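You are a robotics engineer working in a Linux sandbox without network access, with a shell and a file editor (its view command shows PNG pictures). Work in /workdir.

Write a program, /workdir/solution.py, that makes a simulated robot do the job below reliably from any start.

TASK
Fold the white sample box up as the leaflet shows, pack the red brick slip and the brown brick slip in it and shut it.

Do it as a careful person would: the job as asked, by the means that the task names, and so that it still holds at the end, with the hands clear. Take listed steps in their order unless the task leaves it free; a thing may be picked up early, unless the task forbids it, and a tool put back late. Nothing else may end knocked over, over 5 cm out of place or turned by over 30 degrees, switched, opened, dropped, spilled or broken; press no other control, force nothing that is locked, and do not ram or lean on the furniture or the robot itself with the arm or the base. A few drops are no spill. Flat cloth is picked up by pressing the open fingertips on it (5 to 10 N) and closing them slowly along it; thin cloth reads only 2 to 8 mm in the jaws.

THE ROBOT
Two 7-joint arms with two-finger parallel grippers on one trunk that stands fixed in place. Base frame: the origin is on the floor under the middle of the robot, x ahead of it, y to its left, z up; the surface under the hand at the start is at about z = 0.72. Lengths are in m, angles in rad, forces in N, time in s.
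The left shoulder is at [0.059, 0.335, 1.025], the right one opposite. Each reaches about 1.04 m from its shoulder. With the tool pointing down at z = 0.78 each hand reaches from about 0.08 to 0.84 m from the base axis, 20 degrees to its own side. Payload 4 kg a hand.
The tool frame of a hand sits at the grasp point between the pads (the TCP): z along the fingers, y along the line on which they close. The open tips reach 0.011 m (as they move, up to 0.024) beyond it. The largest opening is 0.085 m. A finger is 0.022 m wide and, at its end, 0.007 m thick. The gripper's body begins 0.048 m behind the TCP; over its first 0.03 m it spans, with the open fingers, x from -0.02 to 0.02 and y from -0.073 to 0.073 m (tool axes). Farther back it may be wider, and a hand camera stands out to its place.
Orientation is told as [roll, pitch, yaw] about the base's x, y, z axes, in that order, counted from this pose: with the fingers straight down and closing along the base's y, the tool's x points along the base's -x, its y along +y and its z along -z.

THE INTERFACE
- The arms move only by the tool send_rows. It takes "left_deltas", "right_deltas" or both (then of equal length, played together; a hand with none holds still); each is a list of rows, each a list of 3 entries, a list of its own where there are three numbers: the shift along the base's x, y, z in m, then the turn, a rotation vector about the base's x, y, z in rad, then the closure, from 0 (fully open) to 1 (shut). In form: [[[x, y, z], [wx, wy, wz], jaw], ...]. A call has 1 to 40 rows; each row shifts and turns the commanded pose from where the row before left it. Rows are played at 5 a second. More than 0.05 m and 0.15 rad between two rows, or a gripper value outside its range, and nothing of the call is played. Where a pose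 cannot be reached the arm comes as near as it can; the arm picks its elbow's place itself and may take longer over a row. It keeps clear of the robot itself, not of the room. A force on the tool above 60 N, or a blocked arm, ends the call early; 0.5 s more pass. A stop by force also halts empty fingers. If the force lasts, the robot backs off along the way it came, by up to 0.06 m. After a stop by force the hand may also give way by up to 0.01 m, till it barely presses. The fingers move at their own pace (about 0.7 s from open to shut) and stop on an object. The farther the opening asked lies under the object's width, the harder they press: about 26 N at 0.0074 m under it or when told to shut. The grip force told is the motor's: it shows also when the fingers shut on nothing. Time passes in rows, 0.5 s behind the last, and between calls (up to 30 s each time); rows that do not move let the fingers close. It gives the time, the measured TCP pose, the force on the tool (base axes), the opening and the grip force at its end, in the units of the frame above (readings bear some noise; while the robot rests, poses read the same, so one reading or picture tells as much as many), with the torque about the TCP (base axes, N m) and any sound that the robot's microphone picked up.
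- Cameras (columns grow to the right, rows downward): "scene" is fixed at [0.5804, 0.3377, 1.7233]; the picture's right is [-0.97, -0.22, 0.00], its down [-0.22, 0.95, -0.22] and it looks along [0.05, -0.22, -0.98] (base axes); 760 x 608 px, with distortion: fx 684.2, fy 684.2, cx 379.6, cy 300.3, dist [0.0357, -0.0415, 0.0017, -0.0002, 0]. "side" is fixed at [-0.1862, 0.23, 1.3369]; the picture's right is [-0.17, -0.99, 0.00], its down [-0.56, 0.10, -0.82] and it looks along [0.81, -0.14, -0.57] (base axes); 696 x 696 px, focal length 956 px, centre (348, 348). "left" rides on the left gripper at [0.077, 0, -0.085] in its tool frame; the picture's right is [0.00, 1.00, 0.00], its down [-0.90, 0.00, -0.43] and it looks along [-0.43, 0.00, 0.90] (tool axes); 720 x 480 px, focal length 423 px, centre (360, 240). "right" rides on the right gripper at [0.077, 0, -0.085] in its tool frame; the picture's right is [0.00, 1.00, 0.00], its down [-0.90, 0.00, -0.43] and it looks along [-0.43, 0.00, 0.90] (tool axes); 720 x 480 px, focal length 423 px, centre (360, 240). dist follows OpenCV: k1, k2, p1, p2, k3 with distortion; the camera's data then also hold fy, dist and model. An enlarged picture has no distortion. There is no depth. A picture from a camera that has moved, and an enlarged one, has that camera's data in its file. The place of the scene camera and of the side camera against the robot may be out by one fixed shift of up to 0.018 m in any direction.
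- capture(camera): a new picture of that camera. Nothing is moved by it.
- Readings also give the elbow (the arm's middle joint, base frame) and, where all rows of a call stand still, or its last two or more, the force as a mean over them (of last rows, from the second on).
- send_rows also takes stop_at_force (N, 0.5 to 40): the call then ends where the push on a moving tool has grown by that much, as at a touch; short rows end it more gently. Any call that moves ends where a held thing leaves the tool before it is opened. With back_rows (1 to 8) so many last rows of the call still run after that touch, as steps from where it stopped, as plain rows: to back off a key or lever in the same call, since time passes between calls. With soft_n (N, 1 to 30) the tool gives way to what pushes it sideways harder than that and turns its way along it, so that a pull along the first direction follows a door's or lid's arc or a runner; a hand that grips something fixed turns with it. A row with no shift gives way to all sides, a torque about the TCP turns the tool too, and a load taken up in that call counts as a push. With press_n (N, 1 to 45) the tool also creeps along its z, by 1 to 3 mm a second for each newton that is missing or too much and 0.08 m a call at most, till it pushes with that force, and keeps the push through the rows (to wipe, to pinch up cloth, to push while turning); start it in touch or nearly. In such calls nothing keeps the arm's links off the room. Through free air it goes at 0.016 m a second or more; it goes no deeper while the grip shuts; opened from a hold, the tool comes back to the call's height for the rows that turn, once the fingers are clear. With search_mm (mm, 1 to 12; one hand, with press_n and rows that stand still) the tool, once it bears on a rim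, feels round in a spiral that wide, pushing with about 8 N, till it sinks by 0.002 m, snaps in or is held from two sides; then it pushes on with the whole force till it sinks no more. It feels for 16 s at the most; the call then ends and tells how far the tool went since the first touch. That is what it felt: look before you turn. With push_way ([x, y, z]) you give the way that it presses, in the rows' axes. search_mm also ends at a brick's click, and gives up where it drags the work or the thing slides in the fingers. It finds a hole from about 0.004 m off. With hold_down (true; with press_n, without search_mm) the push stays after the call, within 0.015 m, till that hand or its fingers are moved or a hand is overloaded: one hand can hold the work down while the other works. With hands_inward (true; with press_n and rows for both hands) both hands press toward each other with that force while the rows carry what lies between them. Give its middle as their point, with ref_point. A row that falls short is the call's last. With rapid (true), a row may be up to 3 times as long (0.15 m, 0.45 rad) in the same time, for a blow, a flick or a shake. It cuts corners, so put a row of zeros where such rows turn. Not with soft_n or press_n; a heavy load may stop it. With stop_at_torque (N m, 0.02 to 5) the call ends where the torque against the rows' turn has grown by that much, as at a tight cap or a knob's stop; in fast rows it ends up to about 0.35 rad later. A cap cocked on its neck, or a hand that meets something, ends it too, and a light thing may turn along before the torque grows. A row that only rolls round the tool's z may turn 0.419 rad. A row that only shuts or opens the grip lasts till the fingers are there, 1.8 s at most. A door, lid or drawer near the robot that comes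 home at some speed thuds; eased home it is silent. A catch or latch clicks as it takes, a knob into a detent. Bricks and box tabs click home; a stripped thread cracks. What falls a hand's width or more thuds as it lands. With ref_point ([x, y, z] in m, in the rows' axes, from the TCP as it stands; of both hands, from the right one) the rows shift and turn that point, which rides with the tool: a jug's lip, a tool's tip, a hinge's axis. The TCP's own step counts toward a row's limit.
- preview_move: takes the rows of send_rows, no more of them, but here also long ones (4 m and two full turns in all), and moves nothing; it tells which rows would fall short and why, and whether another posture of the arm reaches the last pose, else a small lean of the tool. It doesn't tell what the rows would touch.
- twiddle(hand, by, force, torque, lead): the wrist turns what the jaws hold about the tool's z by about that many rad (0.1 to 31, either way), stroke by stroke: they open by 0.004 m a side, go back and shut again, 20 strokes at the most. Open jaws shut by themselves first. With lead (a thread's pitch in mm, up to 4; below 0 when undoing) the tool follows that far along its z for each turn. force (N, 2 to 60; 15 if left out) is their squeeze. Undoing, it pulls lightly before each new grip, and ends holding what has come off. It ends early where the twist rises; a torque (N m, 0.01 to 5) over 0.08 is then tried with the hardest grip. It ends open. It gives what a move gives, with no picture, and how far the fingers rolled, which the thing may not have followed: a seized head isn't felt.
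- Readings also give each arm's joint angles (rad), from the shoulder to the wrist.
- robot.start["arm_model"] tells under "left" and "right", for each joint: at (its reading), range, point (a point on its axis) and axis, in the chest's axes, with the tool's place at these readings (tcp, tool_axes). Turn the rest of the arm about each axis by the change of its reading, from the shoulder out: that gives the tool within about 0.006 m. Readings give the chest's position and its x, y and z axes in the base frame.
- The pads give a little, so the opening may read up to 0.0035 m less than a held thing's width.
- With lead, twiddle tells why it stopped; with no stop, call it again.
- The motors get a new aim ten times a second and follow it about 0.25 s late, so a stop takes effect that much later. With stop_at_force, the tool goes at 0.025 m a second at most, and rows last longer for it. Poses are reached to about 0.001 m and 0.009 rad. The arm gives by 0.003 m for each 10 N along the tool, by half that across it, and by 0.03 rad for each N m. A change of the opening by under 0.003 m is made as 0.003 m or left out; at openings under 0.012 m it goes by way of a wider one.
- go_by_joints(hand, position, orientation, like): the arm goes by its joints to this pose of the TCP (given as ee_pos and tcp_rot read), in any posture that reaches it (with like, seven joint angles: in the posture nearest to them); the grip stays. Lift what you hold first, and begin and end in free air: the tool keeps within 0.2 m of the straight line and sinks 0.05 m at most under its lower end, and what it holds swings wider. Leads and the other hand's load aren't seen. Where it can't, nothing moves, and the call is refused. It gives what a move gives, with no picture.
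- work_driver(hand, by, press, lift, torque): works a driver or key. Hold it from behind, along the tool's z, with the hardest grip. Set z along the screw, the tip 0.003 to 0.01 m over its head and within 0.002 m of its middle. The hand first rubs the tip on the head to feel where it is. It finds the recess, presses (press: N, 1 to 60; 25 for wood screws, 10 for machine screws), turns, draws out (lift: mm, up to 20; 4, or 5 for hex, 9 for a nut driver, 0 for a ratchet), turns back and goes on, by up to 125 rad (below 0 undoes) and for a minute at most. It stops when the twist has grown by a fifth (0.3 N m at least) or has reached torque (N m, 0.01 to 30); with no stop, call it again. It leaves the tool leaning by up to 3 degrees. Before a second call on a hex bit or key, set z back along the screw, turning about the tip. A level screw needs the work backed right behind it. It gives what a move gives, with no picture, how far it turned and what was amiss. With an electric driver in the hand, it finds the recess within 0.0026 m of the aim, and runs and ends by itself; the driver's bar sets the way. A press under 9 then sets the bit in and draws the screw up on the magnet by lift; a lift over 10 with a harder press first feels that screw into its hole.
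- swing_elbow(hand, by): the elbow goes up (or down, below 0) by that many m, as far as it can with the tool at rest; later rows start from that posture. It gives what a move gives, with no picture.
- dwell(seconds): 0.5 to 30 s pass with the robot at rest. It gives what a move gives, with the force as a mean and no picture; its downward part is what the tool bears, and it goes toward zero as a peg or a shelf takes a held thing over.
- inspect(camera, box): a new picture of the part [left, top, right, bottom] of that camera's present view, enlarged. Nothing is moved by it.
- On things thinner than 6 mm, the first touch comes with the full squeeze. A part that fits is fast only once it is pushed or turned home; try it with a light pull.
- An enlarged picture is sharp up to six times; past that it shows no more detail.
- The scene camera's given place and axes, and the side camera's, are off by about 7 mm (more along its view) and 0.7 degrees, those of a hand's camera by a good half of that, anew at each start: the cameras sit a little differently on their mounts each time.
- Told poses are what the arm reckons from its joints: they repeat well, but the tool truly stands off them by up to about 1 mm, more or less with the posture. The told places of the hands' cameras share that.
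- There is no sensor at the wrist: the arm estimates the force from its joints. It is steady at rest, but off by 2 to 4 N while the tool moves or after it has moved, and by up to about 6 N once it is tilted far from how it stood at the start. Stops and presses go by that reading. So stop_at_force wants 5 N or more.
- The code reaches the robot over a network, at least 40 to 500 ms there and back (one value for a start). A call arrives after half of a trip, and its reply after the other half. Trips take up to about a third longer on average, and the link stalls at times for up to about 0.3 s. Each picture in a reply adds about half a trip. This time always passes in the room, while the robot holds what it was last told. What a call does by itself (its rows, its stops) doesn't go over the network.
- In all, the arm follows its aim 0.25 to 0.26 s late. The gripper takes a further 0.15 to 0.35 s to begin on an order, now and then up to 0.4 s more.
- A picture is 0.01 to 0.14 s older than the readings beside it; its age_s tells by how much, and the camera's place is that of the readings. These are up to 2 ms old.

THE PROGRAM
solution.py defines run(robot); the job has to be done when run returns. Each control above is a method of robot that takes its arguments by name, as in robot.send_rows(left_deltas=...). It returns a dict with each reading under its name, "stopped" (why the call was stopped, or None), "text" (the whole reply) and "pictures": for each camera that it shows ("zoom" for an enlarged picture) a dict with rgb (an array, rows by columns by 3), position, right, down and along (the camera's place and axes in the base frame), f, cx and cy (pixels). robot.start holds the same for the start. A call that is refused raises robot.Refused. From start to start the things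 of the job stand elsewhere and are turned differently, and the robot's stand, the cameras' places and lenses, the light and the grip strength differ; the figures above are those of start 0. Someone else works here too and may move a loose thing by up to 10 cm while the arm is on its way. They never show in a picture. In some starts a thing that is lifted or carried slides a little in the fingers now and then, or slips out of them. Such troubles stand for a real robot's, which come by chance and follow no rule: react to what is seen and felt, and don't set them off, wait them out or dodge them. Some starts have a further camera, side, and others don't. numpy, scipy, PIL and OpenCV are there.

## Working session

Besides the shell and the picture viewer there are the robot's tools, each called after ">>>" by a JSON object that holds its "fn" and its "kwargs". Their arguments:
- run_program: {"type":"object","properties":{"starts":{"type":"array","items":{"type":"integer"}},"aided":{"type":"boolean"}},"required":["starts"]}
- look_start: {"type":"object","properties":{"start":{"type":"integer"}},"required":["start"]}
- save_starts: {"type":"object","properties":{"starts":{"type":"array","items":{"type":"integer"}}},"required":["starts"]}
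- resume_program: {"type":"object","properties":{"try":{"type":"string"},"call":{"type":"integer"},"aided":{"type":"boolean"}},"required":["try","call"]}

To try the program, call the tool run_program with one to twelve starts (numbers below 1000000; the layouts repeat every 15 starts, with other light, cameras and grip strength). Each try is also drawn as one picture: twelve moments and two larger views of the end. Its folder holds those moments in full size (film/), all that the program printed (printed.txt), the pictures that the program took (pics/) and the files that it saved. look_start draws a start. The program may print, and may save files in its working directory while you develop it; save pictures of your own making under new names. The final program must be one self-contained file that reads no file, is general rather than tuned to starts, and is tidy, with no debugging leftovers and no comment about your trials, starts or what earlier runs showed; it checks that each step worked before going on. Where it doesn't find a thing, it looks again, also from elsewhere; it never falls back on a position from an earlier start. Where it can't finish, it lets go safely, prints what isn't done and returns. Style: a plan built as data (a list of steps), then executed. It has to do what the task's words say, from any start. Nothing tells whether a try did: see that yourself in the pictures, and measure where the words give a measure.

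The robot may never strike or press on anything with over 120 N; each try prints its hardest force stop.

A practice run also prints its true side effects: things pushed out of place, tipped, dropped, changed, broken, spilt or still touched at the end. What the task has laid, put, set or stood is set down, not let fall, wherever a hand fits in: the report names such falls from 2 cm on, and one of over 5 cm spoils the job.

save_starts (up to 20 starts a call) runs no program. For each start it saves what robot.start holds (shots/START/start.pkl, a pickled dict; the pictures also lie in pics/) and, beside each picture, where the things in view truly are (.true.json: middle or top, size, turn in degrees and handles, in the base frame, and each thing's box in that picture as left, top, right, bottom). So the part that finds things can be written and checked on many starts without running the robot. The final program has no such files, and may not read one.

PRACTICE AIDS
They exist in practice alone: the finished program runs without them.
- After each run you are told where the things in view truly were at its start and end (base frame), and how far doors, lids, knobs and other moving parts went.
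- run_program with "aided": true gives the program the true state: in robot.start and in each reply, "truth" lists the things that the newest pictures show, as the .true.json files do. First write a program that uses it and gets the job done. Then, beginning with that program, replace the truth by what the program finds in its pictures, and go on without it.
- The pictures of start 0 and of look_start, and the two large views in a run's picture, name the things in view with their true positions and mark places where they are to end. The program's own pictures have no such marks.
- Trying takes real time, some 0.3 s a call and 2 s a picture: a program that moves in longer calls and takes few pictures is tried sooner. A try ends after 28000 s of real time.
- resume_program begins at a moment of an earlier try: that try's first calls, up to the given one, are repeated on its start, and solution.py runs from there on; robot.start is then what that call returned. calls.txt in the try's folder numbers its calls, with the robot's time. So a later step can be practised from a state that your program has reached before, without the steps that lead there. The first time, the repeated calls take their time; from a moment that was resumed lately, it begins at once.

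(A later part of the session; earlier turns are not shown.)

```bash
cd /workdir; ls runs | tail -20; wc -l dev/*.py solution.py; cat dev/f.sh dev/b.sh
```

```text
073_start1107
073_start1128
073_start1149
073_start1170
073_start1191
074_start1022
074_start1043
074_start1064
075_start1022
076_start1022
077_start1022
078_start1022
079_start1022
080_start1001
080_start1085
080_start601
080_start619
080_start637
080_start655
080_start673
    41 dev/c1.py
     7 dev/c2.py
     6 dev/c3.py
    24 dev/c4.py
    27 dev/c5.py
     7 dev/c6.py
    15 dev/c7.py
    21 dev/c8.py
     7 dev/c9.py
   241 dev/core.py
    23 dev/dbg.py
    18 dev/drop.py
     8 dev/e1.py
    10 dev/e10.py
     2 dev/e2.py
    14 dev/e3.py
     4 dev/e4.py
     4 dev/e5.py
    17 dev/e6.py
     9 dev/e7.py
     6 dev/e8.py
     6 dev/e9.py
     8 dev/ed.py
     7 dev/el.py
    11 dev/el2.py
    12 dev/er.py
    18 dev/ex.py
   299 dev/eyes.py
    20 dev/fake.py
  1916 dev/final_073.py
    25 dev/fitc.py
    25 dev/geo.py
     6 dev/head.py
   653 dev/job.py
    50 dev/lib0.py
    11 dev/m.py
    14 dev/maps.py
    24 dev/mk.py
   190 dev/model.py
    52 dev/off.py
    78 dev/plan.py
     9 dev/pr.py
    18 dev/reg.py
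    19 dev/rp.py
   359 dev/see.py
    20 dev/sheet.py
    97 dev/steps.py
    20 dev/sw.py
     7 dev/sw2.py
    20 dev/t1.py
    18 dev/t2.py
    10 dev/top.py
    77 dev/truth.py
    16 dev/vis.py
  2019 solution.py
  6645 total
#!/bin/sh
cd /workdir; cat dev/head.py dev/core.py dev/model.py dev/plan.py dev/see.py dev/eyes.py dev/job.py dev/steps.py > solution.py; python3 -c "import solution"; wc solution.py; date
#!/bin/sh
cd /workdir; cat dev/core.py dev/model.py dev/plan.py dev/see.py dev/eyes.py dev/job.py dev/steps.py dev/dbg.py dev/truth.py dev/$1.py > solution.py; python3 -c "import ast;ast.parse(open('solution.py').read())"; date
```

```bash
cd /workdir; cat dev/steps.py
```

```text
# ---------------------------------------------------------------- the plan

def stands(least):
    return lambda job, name: job.box.angles[name] >= least


def front_raised(job):
    angles = job.box.angles
    return angles["wall top"] + angles["inner wall"] >= 60 and angles["front wall"] >= 7


def front_locked(job):
    return job.box.angles["front wall"] >= 80 and job.arms.clicks > 0


def lies_aside(job, colour):
    return job.packed(colour) and np.ptp(np.sign(job.box.local(job.slips[colour].edges())[:, 0])) == 0


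def within_reach(job):
    return np.linalg.norm((job.box.at(0, 182) - LID_PLACE)[:2]) < 200


def back_creased(job):
    return job.box.angles["back wall"] >= 5


def lid_shut(job):
    return lid_lies_level(job.views, job.box)


def side_way(name):
    """A side that is bent far over presses its ears outward."""
    return {name: (0, 50, 110), **{name.replace("side", ear): (0, -15, -60) for ear in ("front ear", "back ear")}}


TRIES = 5
FRONT_WAY = {"front wall": (0, 0, 21, 51, 91), "wall top": (0, 6, 6, 33, 82), "inner wall": (0, 75, 75, 75, 100)}
LID_WAY = {"back wall": (0, 15, 50, 90, 92), "lid": (0, 0, 40, 55, 92)}

# What is done, how and to what; the angles that panels take on their way; how to tell that it has worked.
Step = collections.namedtuple("Step", "words action arguments way worked")
PLAN = [
    *[Step(f"fold the {name} up", Job.fold_side, (name,), side_way(name), stands(66))
      for name in ("left side", "right side")],
    *[Step(f"fold the {name} in", Job.fold_ear, (name,), {name: (-80, 130)}, stands(66))
      for name in ("right back ear", "right front ear", "left front ear", "left back ear")],
    Step("crease the front", Job.raise_front, (), FRONT_WAY, front_raised),
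    Step("roll the front over the ears and lock it", Job.roll_front, (), FRONT_WAY, front_locked),
    Step("pack the red slip", Job.pack, ("red",), {}, Job.packed),
    Step("push the red slip aside", Job.push_aside, ("red",), {}, lies_aside),
    Step("pack the brown slip", Job.pack, ("brown",), {}, Job.packed),
    Step("bring the lid within reach", Job.draw_near, (), {}, within_reach),
    *[Step(f"fold the {name} up", Job.fold_lid_flap, (name,), {name: (0, 130)}, stands(least))
      for name, least in (("right lid wing", 76), ("left lid wing", 76), ("lid flap", 48))],
    *[Step(f"have the {colour} slip in the box", Job.pack, (colour,), {}, Job.packed) for colour in SLIPS],
    Step("crease the back wall", Job.crease_back, (), LID_WAY, back_creased),
    Step("shut the lid", Job.shut_lid, (), LID_WAY, lid_shut),
]


def attempt(job, words, action, *arguments):
    """Tells whether an action ran to its end; if not, whatever the reason, the hands let go."""
    try:
        action(job, *arguments)
        return True
    except Exception as trouble:
        print(f"{words}: {trouble}")
    try:
        job.let_go()
    except (Failed, job.arms.robot.Refused) as trouble:
        print(f"let go: {trouble}")
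    return False


def carry_out(job, step):
    """Tries a step, in another posture each time, till a look shows that it has worked; tells whether it has."""
    job.tried = []
    for _ in range(TRIES):
        job.chosen = None
        attempt(job, step.words, step.action, *step.arguments)
        if not any(attempt(job, "look at the box", Job.look, step.way) for _ in range(2)):
            return False
        if step.worked(job, *step.arguments):
            return True
        job.tried += [job.chosen] if job.chosen else []
    return False


def run(robot):
    job, undone = Job(robot), list(PLAN)
    if any(attempt(job, "find the things", Job.survey) for _ in range(TRIES)):
        while undone and carry_out(job, undone[0]):
            undone.pop(0)
    print("Not done: " + "; ".join(step.words for step in undone) if undone else "The box is packed and shut.")
```

```bash
cd /workdir; cat dev/job.py | head -330
```

```text
# ---------------------------------------------------------------- the job

WORK_ZONES = [(162, -40, 40), (145, -125, 125), (45, -200, 0)]
LID_PLACE, LID_YAW = vec(565, 110, TABLE), -70.0
LID_SPOTS = [(x, y) for x in (-115, 115) for y in (178, 202)] + [(-12, 289), (12, 289)]
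WALL_EDGE = (-74.3, 42.3)
GUIDE_LINE, GUIDE_STEP = -60.0, 1.8


def felt(offset):
    """How far out an edge was felt from its place; a finger that got far beyond that has met none."""
    return offset if offset > -7 else 0.0


class Job(Watcher):

    # -- folding

    def pushing(self, hand, pose, force):
        """What to aim at for the hand to stand at a pose while it pushes with a force."""
        offset = self.arms.give(hand) @ force
        return shifted(pose, offset * min(1, MOST_OFFSET / max(np.linalg.norm(offset), 1)))

    def follow(self, holder):
        """The box goes with the finger that holds it."""
        now = self.arms.pose(holder)[:3]
        self.box.origin[:2] += (now - self.held_at)[:2]
        self.held_at = now

    def edge_stances(self, out):
        """Ways to stand the shut fingers against an edge that faces out."""
        across = np.cross(UP, out)
        facing = np.degrees(np.arctan2(out[1], out[0]))
        return stances([across * a + out for a in range(-27, 28, 3)], (facing, facing + 180))

    def take_hold(self, hand, start, hold, force, then=()):
        """Brings the working hand to its start and presses the box down with the other."""
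        holder = other(hand)
        self.approach({hand: start, holder: shifted(hold, HOVER * UP)})
        self.arms.settle(*HANDS)
        press = [hold, self.pushing(holder, hold, force / 2), self.pushing(holder, hold, force)]
        self.arms.move({holder: press, hand: list(then) or [start] * 3}, step=9)
        self.held_at = hold[:3].copy()
        self.follow(holder)

    def release(self, holder):
        self.follow(holder)
        pose = self.arms.pose(holder)
        self.arms.move({holder: [pose, shifted(pose, HOVER * UP)]}, step=15)

    def raise_flap(self, name, reach, first, along, grip, spots, bends):
        """Lifts a flat flap by its edge and pushes it on through the given bends.

        A bend: where the leading corner of the fingers is (out from the hinge, up) and how it pushes (inward, up).
        """
        box, arms = self.box, self.arms
        _, flat_out, distance, _ = PANELS[name]
        out = box.way(*flat_out)
        root = vec(*flat_out) * distance + vec(*along)
        lead, ground = FINGER_WIDTH / 2, 0.0

        def point(s, z):
            return box.at(*root, z + ground) + out * (s + lead)

        def stroke(s, z, inward=0.0, upward=0.0):
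            return self.pushing(hand, placed(stance, point(s, z)), upward * UP - inward * out)

        def by_edge(radius, angle, below, squeeze):
            c, s = np.cos(np.radians(angle)), np.sin(np.radians(angle))
            bend = CREASE / radius * min(angle / 18, 1)
            return stroke(reach + radius * (c - 1) + 1.5 * s, max(1.5 + radius * s - 1.5 * c - below, 0),
                          squeeze * c + bend * s, bend * c - squeeze * s)

        keys = [(reach + 8, 2), (0, reach - 12), bends[-1][:2]]
        work = self.edge_stances(out)[:, None] + [np.r_[point(s, z), 0, 0, 0, 0] for s, z in keys]
        hand, way, (hold,) = self.share(work, [box.at(*spot, CARD) for spot in spots], [box, box.folded({name: 90})])
        holder, stance = other(hand), way[0]
        lead = -(tip_corners(stance) @ out).min()
        land = placed(stance, point(reach + 7, lowest(stance)))
        self.take_hold(hand, shifted(land, HOVER * UP), hold, grip / 4 * out - 42 * UP,
                       [shifted(land, 4 * UP), land, shifted(land, -4 * UP)])
        ground = arms.pose(hand)[2] - TABLE
        arms.move({hand: [stroke(reach + 1, 0, 2, -4), stroke(reach, 0, grip, -3)]}, step=5)
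        self.follow(holder)
        root += vec(*flat_out) * felt((arms.pose(hand)[:3] - point(reach, 0)) @ out)
        arms.move({hand: [by_edge(first, angle, 0, grip) for angle in (7, 15, 24, 34)]}, step=6)
        self.follow(holder)
        below, squeeze = first * np.sin(np.radians(10)), grip * 0.85 * first / reach
        way = [stroke(reach + 7, first / 2), stroke(reach + 7, 2),
               stroke(reach + 3, 0, 0, -2), stroke(reach, 0, squeeze, -2)]
        for angle in (14, 22, 31, 41, 53, 65, 77, 90):
            slide = max(angle - 41, 0) / 49
            lower = below + (0.3 * min(reach, 55) - below) * slide
            way.append(by_edge(reach, angle, lower, squeeze * max(1 - angle / 75, 0)))
        way += [stroke(*bend) for bend in bends]
        arms.move({hand: way + way[-1:]}, step=8)
        self.follow(holder)
        return hand, stroke

    def fold_flap(self, name, reach, along, grip, spots, end, stiffest=CREASE):
        """Bends a flap so far over that it springs back to stand up."""
        radius = 0.74 * reach

        def bend(angle, share=1.0):
            c, s = np.cos(np.radians(angle)), np.sin(np.radians(angle))
            push = share * np.interp(angle, (132, 148), (CREASE, stiffest)) / radius
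            return radius * c + 1.5 * s, 1.5 + radius * s - 1.5 * c, push * s, push * c

        bends = [bend(angle) for angle in np.linspace(90, end, int((end - 90) / 9) + 1)[1:]]
        hand, stroke = self.raise_flap(name, reach, reach, along, grip, spots, bends)
        back = [stroke(*bend(angle, 0)) for angle in np.linspace(end - 15, 70, 7)]
        self.arms.move({hand: back + [stroke(reach * 0.6, reach + 12)]}, step=8)
        self.release(other(hand))
        self.box.angles[name] = 0.547 * (end - 12)

    def fold_side(self, name):
        x = PANELS[name][1][0]
        self.make_room([(x * 129, -12), (x * 129, 12)])
        self.fold_flap(name, 39.5, (0, 0), 21, [(-x * a, 0) for a in (0, 25)], 163, 950)

    def sweep(self, name, stance, angles):
        """Places for the fingers that hold an ear at these angles."""
        _, flat_out, distance, outline = PANELS[name]
        axes = tool_axes(stance)
        profile = (7, 0), (14, 6), (19, 25)
        outside = vec(*[(i * 11, j * half, -up) for i in (-1, 1) for j in (-1, 1) for half, up in profile]) @ axes.T
        poses = []
        for angle in angles:
            shape = self.box.folded({name: angle})
            rotation, _ = shape.frames()[name]
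            root = shape.on(name, (np.sign(outline[0][0]) * 100, flat_out[1] * distance))
            ahead, normal = rotation[:, 1] * flat_out[1], -rotation[:, 2]
            radius = np.interp(angle, (-20, 10, 55, 90), (24, 31, 31, 24))
            wanted = (TABLE + 11 + lowest(stance), root @ ahead + radius + 12 * axes[:, 2] @ ahead,
                      root @ normal + CARD / 2 - (outside @ normal).min())
            poses.append(placed(stance, np.linalg.solve([UP, ahead, normal], wanted)))
        return np.array(poses)

    def fold_ear(self, name):
        """Sweeps an ear far inward, and then sets its side, which has given way, upright again."""
        x, y = np.sign(PANELS[name][3][0][0]), PANELS[name][1][1]
        self.make_room([(x * 100, y * 95)])
        box, end = self.box, 163 + 3 * y
        leans = [box.way(x * a, y * b) for a in (-8, 0, 8) for b in (-8, 0, 8, 16, 24)]
        keys = self.sweep(name, np.zeros(7), (-55, 60, 100, 130, end))
        work = stances(leans, (box.yaw, box.yaw + 180))[:, None] + keys
        spots = [box.at(-x * a, -y * b, CARD) for a, b in ((-15, -10), (0, 0), (25, 20))]
        hand, way, (hold,) = self.share(work, spots, [box, box.folded({name: 90})], box.way(0, 16 * y))
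        start = self.sweep(name, way[0], [box.angles[name] - 22])[0]
        self.take_hold(hand, shifted(start, 36 * UP), hold, -38 * UP, [shifted(start, 18 * UP), start, start])
        way = list(self.sweep(name, way[0], np.linspace(box.angles[name] - 10, end, 15)))
        self.arms.move({hand: way + way[-1:]}, step=9)
        back = list(self.sweep(name, way[0], np.linspace(end - 20, 60, 6)))
        around, beside, against = (placed(start, box.at(x * a, y * b, 24)) for a, b in ((112, 98), (112, 55), (94, 55)))
        upright = self.pushing(hand, against, box.way(-8 * x, 0))
        self.arms.move({hand: back + [around, beside, upright, upright, beside, shifted(beside, 30 * UP)]}, step=12)
        self.release(other(hand))
        box.angles[name] = 0.547 * (end - 12)

    def front_chain(self, front, top, inner, radius):
        """A point on the back of the inner wall, and the force there that keeps the creases so bent."""
        ways = [self.box.way(0, -np.cos(a), np.sin(a)) for a in np.radians(np.cumsum([front, top, inner]))]
        axis = self.box.way(-1, 0)
        from_inner = radius * ways[2] + CARD / 2 * np.cross(ways[2], axis)
        from_front = 39.3 * ways[0] + 6.7 * ways[1] + from_inner
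        moments = [1.2 * CREASE * min(front / 18, 1), 1.13 * CREASE * min(inner / 18, 1), 0]
        force = np.linalg.solve([np.cross(axis, from_front), np.cross(axis, from_inner), axis], moments)
        return self.box.at(0, -74, CARD / 2) + from_front, force * min(1, 20 / np.linalg.norm(force))

    def raise_front(self):
        self.make_room([(-12, -165), (12, -165)])
        box, arms = self.box, self.arms
        out = box.way(0, -1)
        # front wall, wall top, inner wall, how far the fingers end short of the edge, their lean
        lift = [(0, 4, 4, 0, 0), (0, 8, 8, 0, 0), (0, 13, 13, 0, 0), (0, 17, 18, 0, 0)]
        bends = [(0, 5, 6, 7, 0), (0, 11, 12, 7, 2), (0, 17, 19, 7, 6), (2, 17, 29, 7, 10),
                 (4, 17, 39, 7, 12), (6, 17, 51, 7, 13), (7, 17, 65, 8, 13), (7, 17, 80, 9, 12), (7, 17, 95, 9, 9),
                 (5, 17, 110, 9, 6), (3, 16, 125, 9, 3), (2, 15, 140, 9, 3), (1, 15, 152, 9, 3),
                 (2, 15, 120, 9, 0), (2, 12, 90, 9, 0)]

        def poses(stances, front, top, inner, short, lean):
            stances = stances - np.r_[0, 0, 0, lean * out[:2], 0, 0]
            on_face = front + top + inner > 90 + lean
            point, force = self.front_chain(front, top, inner, 36.5 - short * on_face)
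            if not on_face:
                point = point - short * turn(box.way(-1, 0), lean) @ UP
            leads = [min(tip_corners(stance), key=lambda corner: corner @ (out + UP / 4)) for stance in stances]
            stances[:, :3] = point - leads + np.outer(leads @ box.way(1, 0), box.way(1, 0))
            return stances, force

        stances = self.edge_stances(out)
        work = np.stack([poses(stances, *bends[i])[0] for i in (0, 6, -1)], 1)
        spots = [box.at(x, y, CARD) for x in (-15, 0, 15) for y in (40, 58)]
        hand, way, (hold,) = self.share(work, spots, [box, box.folded({"front wall": 90, "inner wall": 90})])
        holder, stance = other(hand), way[0]
        lead = -(tip_corners(stance) @ out).min()
        land = placed(stance, box.at(0, -156.5 - lead - 7, lowest(stance)))
        self.take_hold(hand, shifted(land, HOVER * UP), hold, 5 * out - 42 * UP,
                       [shifted(land, 4 * UP), land, shifted(land, -4 * UP)])
        land[2] = arms.pose(hand)[2]
        edge = shifted(land, -7 * out)
        arms.move({hand: [self.pushing(hand, shifted(edge, out), -2 * out - 4 * UP),
                          self.pushing(hand, edge, -19 * out - 3 * UP)]}, step=5)
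        self.follow(holder)
        error = out * felt((arms.pose(hand) - edge)[:3] @ out) + UP * (land[2] - lowest(stance) - TABLE)

        def stroke(bend):
            (pose,), force = poses(stance[None], *bend)
            return self.pushing(hand, shifted(pose, error), force)

        arms.move({hand: [stroke(bend) for bend in lift]}, step=6)
        arms.move({hand: [shifted(land, 20 * UP), shifted(land, 2 * UP), shifted(land, -2 * UP - 3 * out)]}, step=8)
        way = [stroke(bend) for bend in bends]
        arms.move({hand: way}, step=7)

        def apex(angle, squeeze, upward=0.0):
            c, s = np.cos(np.radians(angle)), np.sin(np.radians(angle))
            bend = CREASE / 40 * min(angle / 18, 1)
            pose = shifted(edge, box.way(0, 82.5 - 47.5 * c, 47.5 * s) + error * vec(1, 1, 0))
            return self.pushing(hand, pose, box.way(0, squeeze * c + bend * s, bend * c - squeeze * s + upward))

        behind = shifted(apex(0, 0), 12 * out)
        arms.move({hand: [shifted(behind, 28 * UP), shifted(behind, 3 * UP), apex(0, -6, -3), apex(0, 20, -3)]}, step=8)
        arms.move({hand: [apex(angle, 20) for angle in (7, 15, 24, 34, 42)]}, step=6)
        arms.move({hand: [shifted(behind, 35 * UP), shifted(behind, 60 * UP)]}, step=12)
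        self.release(holder)
        box.angles.update({"front wall": 16, "wall top": 6, "inner wall": 77})

    def wall_presses(self):
        """Ways to stand the shut fingers across the front wall so that they bear on its inner edge."""
        box, presses = self.box, []
        inward, leans = box.way(0, 1), [box.way(x, y) for x in range(-35, 36, 7) for y in (0, 6, 12)]
        for pose in stances(leans, box.yaw + np.arange(0, 360, 30)):
            outer, inner = flattest_edge(pose, inward)
            if -0.02 < (outer - inner)[2] / ((inner - outer) @ inward) < 0.33:
                presses.append(shifted(pose, -box.way(0, (outer + inner) @ inward, (outer + inner)[2]) / 2))
        return np.array(presses)

    def roll_front(self):
        """Scoops the front up with open jaws, rolls it over the ears, squeezes it, and presses its tabs home."""
        box, arms = self.box, self.arms
        # the outer finger's end (y, z), the lean to the front, the gap, the push (inward, up)
        scoop = [(-142, 50, 18, 58, 0, 0), (-128, 8, 18, 58, 0, 0), (-115, 8, 18, 58, 3, 3), (-108, 20, 20, 58, 4, 5),
                 (-98, 29, 25, 58, 6, 4), (-89, 34, 32, 58, 7, 2), (-82, 36, 38, 58, 7, 0)]
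        narrow = [(-81, 36, 38, 50, 7, 0), (-80, 36, 38, 42, 6, -1), (-79, 36, 38, 33, 6, -3)]
        roll = [(-78, 29, 30, 30, 3, -10), (-77, 24, 20, 28, 0, -12), (-76.5, 19, 9, 28, 0, -10),
                (-75.5, 16, 0, 26, 0, -6)]
        squeeze = [(-75.5, 18, 0, 18, 0, 0), (-70, 18, 0, 0, 0, 0)]

        def poses(stances, y, z, lean, gap, *_):
            middle = box.way(0, y + gap / 2 * np.cos(np.radians(lean)), z + gap / 2 * np.sin(np.radians(lean)))
            return stances + np.r_[box.origin + middle, box.way(0, -lean)[:2], 0, gap]

        options = np.vstack([stances([box.way(side * x, 0) for x in range(-6, 25, 6)], (box.yaw, box.yaw + 180))
                             + np.r_[box.way(side * 30, 0), 0, 0, 0, 0] for side in (-1, 1)])
        work = np.stack([poses(options, *stage) for stage in (squeeze[-1], roll[2], scoop[0], scoop[-1])], 1)
        spots = [[box.at(x * 60, -70.5, z) for z in (43.5, 65)] + [box.at(x * 130, -30, 130)] * 2 for x in (-1, 1)]
        hand, way, (press, *_) = self.share(work, spots, [], holds=self.wall_presses())
        spots = [box.at(x, y, CARD) for x in (-15, 0, 15) for y in (25, 45)]
        flat_front = box.folded({"front wall": 0, "wall top": 0, "inner wall": 0})
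        _, _, (hold,) = self.share(way[None], spots, [flat_front], hands=[hand])
        holder, stance = other(hand), way[0] - poses(np.zeros(7), *squeeze[-1])

        def strokes(stages):
            return [self.pushing(hand, poses(stance, *stage), box.way(0, *stage[4:])) for stage in stages]

        self.take_hold(hand, strokes(scoop)[0], hold, -38 * UP)
        arms.move({hand: strokes(scoop[1:])}, step=8)
        self.follow(holder)
        narrowed = [arms.aim[hand]] + strokes(narrow)
        way = [pose for now, then in zip(narrowed, narrowed[1:]) for pose in (jaws_only(now, then[6]), then)]
        arms.move({hand: way}, step=3)
        arms.move({hand: [pose for pose in strokes(roll) for _ in range(2)]}, step=3)
        if arms.pose(hand)[2] > TABLE + 33 or arms.width(hand) > 39:
            raise Failed("the inner wall has not come down behind the ears")
        self.follow(holder)
        arms.move({hand: [pose for pose in strokes(squeeze) for _ in range(4)]}, step=3)
        self.release(holder)
        grip = arms.aim[hand]
        press = shifted(press, box.way(0, box.local(arms.pose(hand)[:3])[1] - arms.width(hand) / 2 + 75.5))
        self.travel({holder: shifted(press, 10 * UP)}, TABLE + 70)
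        arms.clicks = 0
        arms.move({holder: [press] + [self.pushing(holder, press, box.way(0, 7, -44))] * 2}, step=5)
        for _ in range(4):
            arms.move({hand: [self.pushing(hand, shifted(grip, UP * (lowest(grip) - 10)), -22 * UP)] * 2}, step=4)
            arms.move({hand: [arms.pose(hand)] + [gapped(arms.pose(hand), 17)] * 5}, step=8)
            if arms.clicks >= 2:
                break
            arms.move({hand: [gapped(grip, 17)] + [grip] * 5}, step=8)
        grip = arms.pose(hand)
        opened = gapped(grip, 26 if arms.clicks else 70)
        arms.move({holder: [shifted(press, 15 * UP)] + [shifted(press, 45 * UP)] * 4,
                   hand: [grip] + [opened] * 3 + [shifted(opened, 45 * UP)]}, step=15)
        if not arms.clicks:
            raise Failed("the tabs did not click home")
        box.angles.update({"left side": 88, "right side": 88, "left front ear": 90, "right front ear": 90,
                           "front wall": 89, "wall top": 80, "inner wall": 99})

    # -- moving things

    def slide(self, point, shift, force):
        """Presses a finger on a thing and draws it along the table."""
        presses = stances([(0, 0)], range(0, 360, 30)) + np.r_[point, 0, 0, 0, 0]
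        hand, (press, end) = self.choose(np.stack([presses, presses + np.r_[shift, 0, 0, 0, 0]], 1), [self.box])
        self.approach({hand: shifted(press, HOVER * UP)}, [press, end])
        push = self.pushing(hand, end, force * (0.3 * unit(shift) - UP))
        way = [press, self.pushing(hand, press, -force * UP), push, push, end, shifted(end, HOVER * UP)]
        self.arms.move({hand: way}, step=6)

    def around(self, colour):
        """Points of all that stands up beside a slip."""
        return np.vstack([self.box.standing()] + [slip.edges() for name, slip in self.slips.items() if name != colour])

    def ways_to_carry(self, colour, goal):
        """Rows of poses that take a slip to a goal, low over the table, by the best grips that have room."""
        slip, around = self.slips[colour], self.around(colour)
        line = np.linspace(slip.origin, goal.origin, 13)
        near = distances(around[:, :2], line[:, :2]) < 56 + np.linalg.norm(line[1] - line[0])
        line[:, 2] = np.where(near, around[:, 2:], TABLE + CARD).max(0, initial=TABLE + CARD) + 5
        walls = np.vstack([around - UP * down for down in (0, 12, 24)])
        firsts, lasts = (stances([(0, 0)], (thing.yaw, thing.yaw + 180))[:, 5] for thing in (slip, goal))
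        for gap, offsets in itertools.product((66, 58), ((0,), (-18, 18))):
            ways = []
            for first, last, tilt, along in itertools.product(firsts, lasts, (0, -8, 8, -16, 16, -24, 24), offsets):
                yaws = np.interp(range(15), (1, 9), (first, last))
                points = np.vstack([slip.origin, line, goal.origin]) + heading(yaws) * along + UP * abs(tilt) / 5
                way = np.c_[points, heading(yaws)[:, :2] * tilt, yaws, 0 * yaws]
                way[0] = gapped(shifted(way[0], 3.5 * UP), gap)
```

```bash
cd /workdir; cat dev/job.py | tail -n +331
```

```text
                if abs(last - first) < 200 and room_from(walls, posture("left", way[0])[0]) > -3:
                    ways.append(way)
            if ways:
                break
        return np.array(ways)

    def free_places(self, colour, reach, twist=0):
        """Places on the table around a slip, its edges at each, and how many mm each lacks of ample room."""
        table, slip = self.table, self.slips[colour]
        places = Grid(slip.origin, reach, reach / 25).points.reshape(-1, 3)
        edges = places[:, None] + Slip(vec(0, 0, 0), slip.yaw + twist).edges()
        inside, clear = (table.read(image, edges).min(1) for image in (table.inside, table.clear))
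        free = (inside > 3) & (clear > 32) & (places[:, 1] > -260) & (np.linalg.norm(places[:, :2], axis=1) < 680)
        around = np.vstack([self.around(colour), 1e4 * UP])
        room = distances(edges[free][..., :2], around[:, :2]).min((1, 2), initial=999)
        return places[free], edges[free], np.maximum([12 - inside[free], (45 - clear[free]) / 2, 40 - room], 0).sum(0)

    def draw_clear(self, colour):
        """Slides a slip away from what leaves the fingers no room."""
        slip = self.slips[colour]
        places, _, lack = self.free_places(colour, 36)
        if not len(places):
            raise Failed(f"there is no room to take hold of the {colour} slip")
        shift = (places[np.argmin(lack + np.linalg.norm(places - slip.origin, axis=1) / 4)] - slip.origin) * (1, 1, 0)
        self.doubtful.add(colour)
        self.slide(slip.slabs()[0][1] + UP * Slip.HEIGHT / 2, shift, 14)
        self.slips[colour] = slip.moved(*shift[:2])

    def push_over(self, colour):
        """Pushes a slip that stands on its long edge, or leans on something from there, over onto its face."""
        arms, slip, around = self.arms, self.slips[colour], np.vstack([self.around(colour), 1e4 * vec(1, 0, 0)])
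        upright, way = slip.face()[2] < 0.2, unit(slip.face() * (1, 1, 0))
        landings = slip.origin + np.outer((45, -45), way)
        room = np.minimum(distances(landings[:, :2], around[:, :2]).min(1),
                          self.table.read(self.table.inside, landings))
        way = -way if upright and room[1] > room[0] else way
        line = slip.origin + np.outer(np.linspace(((slip.solids()[0] - slip.origin) @ way).min() - 19, 20, 9), way)
        near = distances(line[:, :2], around[:, :2]).min(0) < 17
        line[:, 2] = around[near, 2].max(initial=TABLE + (37 if upright else 24)) + 3.5
        facing = np.degrees(np.arctan2(way[1], way[0]))
        ends = np.pad(line[[0, -1]], ((0, 0), (0, 4)))
        hand, (start, end) = self.choose(stances([(0, 0)], (facing, facing + 180))[:, None] + ends)
        self.travel({hand: shifted(start, 60 * UP), other(hand): self.aside(other(hand), [start, end])})
        arms.lower(hand, start)
        arms.move({hand: [placed(end, (*end[:2], arms.pose(hand)[2] + 1))]}, step=5, stop_at_force=14)
        arms.move({hand: [shifted(arms.aim[hand], 50 * UP - 8 * way)]}, step=15)
        self.slips[colour] = Slip(slip.origin + 25 * way, slip.yaw)

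    def make_sure(self, colour):
        """Finds a slip; if it may have tipped, looks at it from both hands and lays it so that the jaws can take it."""
        self.seek_slip(colour)
        for _ in range(4 * (colour in self.doubtful)):
            near = self.slips.pop(colour)
            slip = self.slips[colour] = find_tilted_slip(self.overlook(near.edges(), 150), colour, near.origin)
            if abs(slip.face() @ slip.way(0, 1)) < 0.2:
                return self.doubtful.discard(colour)
            self.push_over(colour)

    def grasp(self, colour, goal):
        """Takes hold of a slip; gives the hand, and its way to another slip, which is only thought of."""
        arms = self.arms
        for _ in range(5):
            self.make_sure(colour)
            slip, ways = self.slips[colour], self.ways_to_carry(colour, goal)
            if not len(ways):
                self.draw_clear(colour)
                continue
            hand, way = self.choose(ways)
            self.travel({hand: shifted(way[0], 90 * UP), other(hand): self.aside(other(hand), way)})
            score, seen = find_slip(self.view(hand), colour, slip, 60)
            twist = wrap(2 * (seen.yaw - slip.yaw)) / 2
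            if score > 0.5 and (np.linalg.norm(seen.origin - slip.origin) > 10 or abs(twist) > 8):
                self.slips[colour] = seen
                continue
            del self.slips[colour]
            self.doubtful.add(colour)
            if score > 0.5:
                pick = swung(shifted(way[0], seen.origin - slip.origin), seen.origin, turn(UP, twist))
                arms.move({hand: [shifted(pick, UP * (seen.solids()[0][:, 2].max() + 5 - pick[2]).clip(28, 80))]})
                if arms.lower(hand, pick) < 6:
                    arms.move({hand: [gapped(shifted(pick, -3 * UP), 0)] * 2}, insist=0)
                    if abs(arms.width(hand) - Slip.WIDTH) < 4:
                        return hand, np.array([arms.aim[hand], *way[1:]])
                self.let_go()
        raise Failed(f"the jaws could not get hold of the {colour} slip")

    def carry(self, colour, goal, opened):
        """Sets a slip down at a goal; where that is not free, or not where it was, the slip goes back."""
        arms = self.arms
        hand, (pick, *over, put) = self.grasp(colour, goal)
        arms.move({hand: [placed(pick, (*pick[:2], over[0][2]))] + over}, step=25, insist=0)
        moved = self.has_moved([self.view(hand), self.view("scene")])
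        if abs(arms.width(hand) - Slip.WIDTH) > 4:
            raise Failed(f"the {colour} slip has left the jaws")
        if moved or arms.lower(hand, shifted(put, -4 * UP)) > 19:
            level = max(pose[2] for pose in over)
            arms.move({hand: [placed(pose, (*pose[:2], level)) for pose in over[::-1]]}, step=25, insist=0)
            raise Failed(f"the {colour} slip has no room where it is to go")
        if abs(arms.width(hand) - Slip.WIDTH) < 4:
            self.doubtful.discard(colour)
        arms.settle(hand)
        free = gapped(shifted(arms.aim[hand], 4 * UP), opened)
        arms.move({hand: [free] * 3 + [shifted(free, 50 * UP)]}, step=15)

    def pack(self, colour):
        """Lays a slip in the box, from front to back, on the side away from the other slip."""
        for name in SLIPS:
            self.make_sure(name)
        if not self.packed(colour):
            side = -np.copysign(1, self.box.local(self.slips[SLIPS[colour == SLIPS[0]]].origin)[0])
            self.carry(colour, Slip(self.box.at(30 * side, 5, CARD), self.box.yaw + 90), 56)

    def push_aside(self, colour):
        """Spreads the jaws between a slip and the far side of the box, to make room for the next one."""
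        self.pack(colour)
        self.seek_slip(colour)
        box = self.box
        across = box.local(self.slips[colour].edges())[:, 0]
        side = -np.copysign(1, across.mean())
        middles = np.linspace(40 + max(side * across) / 2, 33, 6)
        way = [np.r_[box.at(side * x, 5, 10), 0, 0, 0, gap] for x, gap in zip(middles, (14, 30, 40, 48, 54, 59))]
        hand, way = self.choose(stances([(0, 0)], (box.yaw + 90, box.yaw - 90))[:, None] + way)
        self.approach({hand: shifted(way[0], 45 * UP)}, way)
        self.arms.move({hand: [*way, way[-1], gapped(way[-1], 50), shifted(gapped(way[-1], 50), 45 * UP)]}, step=15)

    def packed(self, colour):
        """Whether a slip lies flat in the box, from front to back, clear of the other one and of the lid's flaps."""
        slip = self.slips.get(colour)
        if not slip or colour in self.doubtful or slip.face()[2] < 0.97:
            return False
        x, y, _ = self.box.local(slip.edges()).T
        return (abs(x).max() < 77 and -58 < y.min() and y.max() < 77 and np.ptp(x) < np.ptp(y)
                and sum(np.linalg.norm(thing.origin - slip.origin) < 40 for thing in self.slips.values()) == 1)

    def leeway(self, edges):
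        """How far a slip with these edges lies from where the fingers have to go."""
        x, y, _ = np.moveaxis(self.box.local(edges), -1, 0)
        return np.min([np.max([abs(x) - wide, front - y, y - back], 0) for wide, front, back in WORK_ZONES], (0, -1))

    def clear_slips(self, margin):
        """Sets slips that are in the way down on the nearest free part of the table."""
        for colour in SLIPS:
            self.make_sure(colour)
            slip, options = self.slips[colour], []
            for twist in range(-90, 90, 15) if self.leeway(slip.edges()) < margin else ():
                places, edges, lack = self.free_places(colour, 300, twist)
                leeway = self.leeway(edges)
                effort = np.linalg.norm(places - slip.origin, axis=1) + abs(twist) / 3
                cost = effort + 14 * (lack + np.maximum(30 - leeway, 0))
                fitting = np.flatnonzero((leeway > margin + 5) & (lack < 28))
                options += [(cost[i], places[i], slip.yaw + twist) for i in fitting]
            if options:
                goal = Slip(*min(options, key=lambda option: option[0])[1:])
                self.carry(colour, goal, 66)
                self.slips[colour] = goal

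    def faults(self, places, yaw, spots, room=36, border=5):
        """For each place of the box: how many mm it, and fingers at these spots, lack of table or of room."""
        table = self.table
        shape = Box((0, 0, TABLE), yaw, self.box.angles)
        fingers, card, floor = (places[:, None] * (1, 1, 0) + points for points in (
            np.array([shape.at(*spot) for spot in spots]), shape.edges()[::3], shape.on("floor", PANELS["floor"][3])))
        lacks = [9 - table.read(table.inside, fingers), border - table.read(table.inside, floor)]
        if table.leaflet:
            lacks += [room - table.leaflet.distance(fingers), 7 - table.leaflet.distance(card)]
        return sum(np.maximum(lack.max(1), 0) for lack in lacks)

    def make_room(self, spots):
        """Clears the slips away, and slides the box under a finger if there is no room at these spots."""
        box = self.box
        places = Grid(box.origin, 60, 4).points.reshape(-1, 3)
        faults = self.faults(places, box.yaw, spots)
        shift = places[np.argmin(faults + np.linalg.norm(places - box.origin, axis=1) / 8)] - box.origin
        shift = shift * 1.1 + 3 * unit(shift) if faults[len(places) // 2] > faults.min() + 3 else 0 * shift
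        self.clear_slips(np.linalg.norm(shift) / 2)
        if shift.any():
            self.slide(box.at(0, 20, CARD), shift, 24)
            self.box = box.moved(*shift[:2])
            self.look({})

    def draw_near(self):
        """Slides the packed box by its front wall to where both hands can work all around its lid."""
        box, arms = self.box, self.arms
        places, best = Grid(box.origin, 300, 10).points.reshape(-1, 3), (np.inf, None)
        for twist in range(-40, 41, 5):
            lid = places + box.moved(0, 0, twist).way(0, 182)
            yaw = box.yaw + twist
            astray = (((lid - LID_PLACE)[:, :2] / (35, 80)) ** 2).sum(1) + (wrap(yaw - LID_YAW) / 30) ** 2
            cost = (astray + abs(twist) / 20
                    + 3 * self.faults(places, yaw, LID_SPOTS) + self.faults(places, yaw, LID_SPOTS, 110, 35) / 8
                    + self.faults((places + box.origin) / 2, yaw - twist / 2, [(0, 0)]))
            guides = self.guides(box.moved(0, 0, twist))[:, ::3]
            for i in np.argsort(cost)[:80:4]:
                shift = places[i] - box.origin
                awkward = min(self.rate("right", guides + np.r_[shift, 0, 0, 0, 0])[0].min(), 5)
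                best = min(best, (cost[i] + 3 * awkward, box.moved(*shift[:2], twist)), key=lambda option: option[0])
        goal = best[1]
        work = [[np.r_[shape.at(0, -70.6, 26), 0, 0, yaw + shape.yaw - box.yaw, 28] for shape in (box, goal)]
                for yaw in stances([(0, 0)], (box.yaw, box.yaw + 180))[:, 5]]
        hand, (grip, end) = self.choose(np.array(work))
        self.approach({hand: shifted(grip, 30 * UP)}, [grip, end])
        arms.move({hand: [grip, gapped(grip, 0)]}, step=12)
        if not 5 < arms.width(hand) < 14:
            raise Failed("the jaws missed the front wall")
        self.box = goal
        self.slips = {name: Slip(goal.at(*box.local(s.origin)), s.yaw + goal.yaw - box.yaw)
                      for name, s in self.slips.items()}
        arms.move({hand: [gapped(end, 0)] * 3 + [end, shifted(end, 35 * UP)]}, step=12)

    # -- the lid

    def fold_lid_flap(self, name):
        """The lid's wings are pressed flat; its flap is left springy, since that is what keeps the lid shut."""
        x = PANELS[name][1][0]
        if x:
            self.fold_flap(name, 29.8, (0, 190), 25, [(-x * a, y) for a in (0, 12, 25) for y in (170, 190)], 172)
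        else:
            self.fold_flap(name, 29.8, (0, 0), 25, [(0, 135), (0, 160)], 110)

    def crease_back(self):
        """Pinches the lid's flap and lifts the lid by it, straight, so that the crease behind the floor gives."""
        box, arms = self.box, self.arms

        def lifted(grip, angle):
            return swung(shifted(grip, box.way(0, angle / 60)), box.at(0, 74, CARD / 2), turn(box.way(1, 0), angle))

        grips = np.vstack([stances([box.way(lean, -3) for lean in range(-24, 25, 8)], (box.yaw, box.yaw + 180))
                           + np.r_[box.at(x, 250.7, 7), 0, 0, 0, 0] for x in (-20, 0, 20)])
        grips[:, 2] += [lowest(grip) for grip in grips]
        work = np.array([[lifted(grip, angle) for angle in (0, 24, 48)] for grip in grips])
        spots = [slip.at(along, 0, Slip.HEIGHT) for slip in self.slips.values() for along in (-12, 12)]
        hand, (grip, *_), (hold,) = self.share(work, spots, [box])
        astride = gapped(grip, 52)
        self.take_hold(hand, shifted(astride, 34 * UP), hold, -22 * UP, [shifted(astride, 17 * UP), astride, astride])
        arms.move({hand: [grip] * 3})
        arms.move({hand: [lifted(grip, angle) for angle in (12, 24, 36, 48, 48, 36, 24, 15)]}, step=16)
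        free = gapped(lifted(grip, 15), 50)
        arms.move({hand: [free] * 3 + [shifted(free, -45 * tool_axes(free)[:, 2])]}, step=15)
        self.release(other(hand))
        box.angles["back wall"] = 15

    def guides(self, box):
        """Ways for the shut fingers to stand on the front wall, out of the lid's way, and to rock nearly upright."""
        line = GUIDE_LINE - FINGER_WIDTH / 2
        standing = np.vstack([stances([box.way(lean, 0) for lean in range(-24, 25, 8)], (box.yaw + 90, box.yaw - 90))
                              + np.r_[box.at(x, line, WALL_EDGE[1]), 0, 0, 0, 0] for x in (-45, 45)])
        guides = np.array([[swung(shifted(pose, lowest(pose) * UP), box.at(0, *WALL_EDGE), turn(box.way(1, 0), lean))
                            for lean in (28, 28, 17, 6)] for pose in standing])
        sweep = np.vstack([box.folded({"back wall": 90, "lid": angle}).edges() for angle in (20, 31, 42)])
        return guides[room_from(sweep[sweep[:, 2] > TABLE + 70], posture("left", guides[:, 0])[0]) > 2]

    def shut_lid(self):
        """One hand pushes the lid over; the other holds the box by its front wall and rocks the flap in behind that."""
        box, arms = self.box, self.arms
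        out = box.way(0, 1)
        # back wall, lid, how far from the lid's end the fingers end, the push along the lid
        lift = [(15, 0, 30, 0), (15, 0, 30, 6), (23, 0, 30, 5), (32, 0, 30, 4), (42, 0, 30, 3), (54, 0, 30, 2),
                (66, 0, 30, 1), (78, 0, 30, 0), (90, 0, 30, 0), (90, 15, 32, 0)]
        if box.angles["back wall"] > 30:
            lift = [(box.angles["back wall"], max(box.angles["lid"], 1), 32, 0)]
        lower = [(90, 30, 42, 0), (90, 45, 60, 0), (90, 55, 70, 0), (90, 63, 73, 0), (90, 71, 73, 0)]
        tuck = [(90, 77, 70, 0), (90, 84, 66, 0)]
        home = [(90, 87, 50, 0), (90, 90, 40, 0)]

        def poses(stances, back, lid, short, squeeze):
            shape = box.folded({"back wall": back, "lid": lid})
            rotation, _ = shape.frames()["lid"]
            poses = stances.copy()
            if lid:
                point = shape.on("lid", (0, 251.2 - short), -CARD / 2)
                leads = np.array([max(tip_corners(s), key=lambda c: c @ (rotation[:, 2] - out / 9)) for s in stances])
            else:
                point = shape.on("lid", (0, 252.7), -CARD / 2) - short * UP
                leads = np.array([min(tip_corners(s), key=lambda c: c @ (out + UP / 4)) for s in stances])
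            poses[:, :3] += point - leads + np.outer(leads @ box.way(1, 0), box.way(1, 0))
            return poses, rotation[:, 2] * 180 / (138 - short) * min(back / 18, 1) - squeeze * rotation[:, 1]

        options = np.vstack([self.edge_stances(out) + np.r_[box.way(x, 0), 0, 0, 0, 0] for x in (-30, 0, 30)])
        work = np.stack([poses(options, *stage)[0] for stage in (lift[0], lower[0], lower[-1], tuck[-1])], 1)
        hand, way, guide = self.share(work, [np.zeros(3)], [], holds=self.guides(box))
        holder, stance = other(hand), way[0].copy()
        stance[:3] = box.way(box.local(stance[:3])[0], 0)

        def strokes(stages):
            pushes = [poses(stance[None], *stage) for stage in stages]
            return [self.pushing(hand, pose, force) for (pose,), force in pushes]

        self.take_hold(hand, shifted(way[0], 14 * out), guide[0], 6 * out - 22 * UP)
        arms.move({hand: strokes(lift + lower)}, step=12)
        for _ in range(3):
            rock = [self.pushing(holder, pose, 2 * out - 22 * UP) for pose in guide[2:] for _ in range(2)]
            arms.move({holder: rock}, step=4)
            arms.move({hand: strokes(tuck)}, step=6)
            if arms.pose(hand)[2] < way[-1, 2] + 8 and arms.force(hand)[2] < 13:
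                break
            arms.move({hand: strokes(lower[-1:] * 2)}, step=6)
            leaning, guide = guide[0], guide + np.r_[GUIDE_STEP * out, 0, 0, 0, 0]
            hop = [shifted(pose, 7 * UP) for pose in (leaning, leaning, guide[0], guide[0])]
            arms.move({holder: [leaning, *hop, self.pushing(holder, guide[0], 6 * out - 22 * UP)]}, step=4)
        else:
            arms.move({hand: strokes(lower[::-1] + [(50, 25, 30, 0)])}, step=12)
            raise Failed("the lid's flap is stuck above the front wall")
        now = arms.pose(holder)
        arms.move({holder: [now, shifted(now, 8 * UP - 10 * out), shifted(now, 60 * UP - 70 * out)]}, step=15)
        shut = poses(stance[None], *home[-1])[0][0]
        arms.move({hand: strokes(home) + [self.pushing(hand, shut, -2 * out - 7 * UP)] * 2}, step=6)
        arms.move({hand: [shifted(arms.pose(hand), 8 * UP)]}, step=3)
        arms.move({hand: [shifted(arms.pose(hand), 60 * UP)]}, step=15)
        box.angles.update({"back wall": 90, "lid": 90, "lid flap": 90})

    def let_go(self):
        """Sets down what is held, and takes both hands off the work."""
        arms = self.arms
        arms.settle(*HANDS)
        for hand in HANDS:
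            pose, width = arms.pose(hand), arms.width(hand)
            if pose[6] == 0 and width > 40:
                arms.lower(hand, placed(pose, (*pose[:2], TABLE)))
                arms.settle(hand)
            if 1.5 < width < 70:
                arms.move({hand: [gapped(arms.aim[hand], width + 12)] * 3})
        lifts = {hand: UP * np.clip(TABLE + 110 - arms.aim[hand][2], 0, 70) for hand in HANDS}
        arms.move({hand: [shifted(arms.aim[hand], lifts[hand])] for hand in HANDS}, step=12)
```

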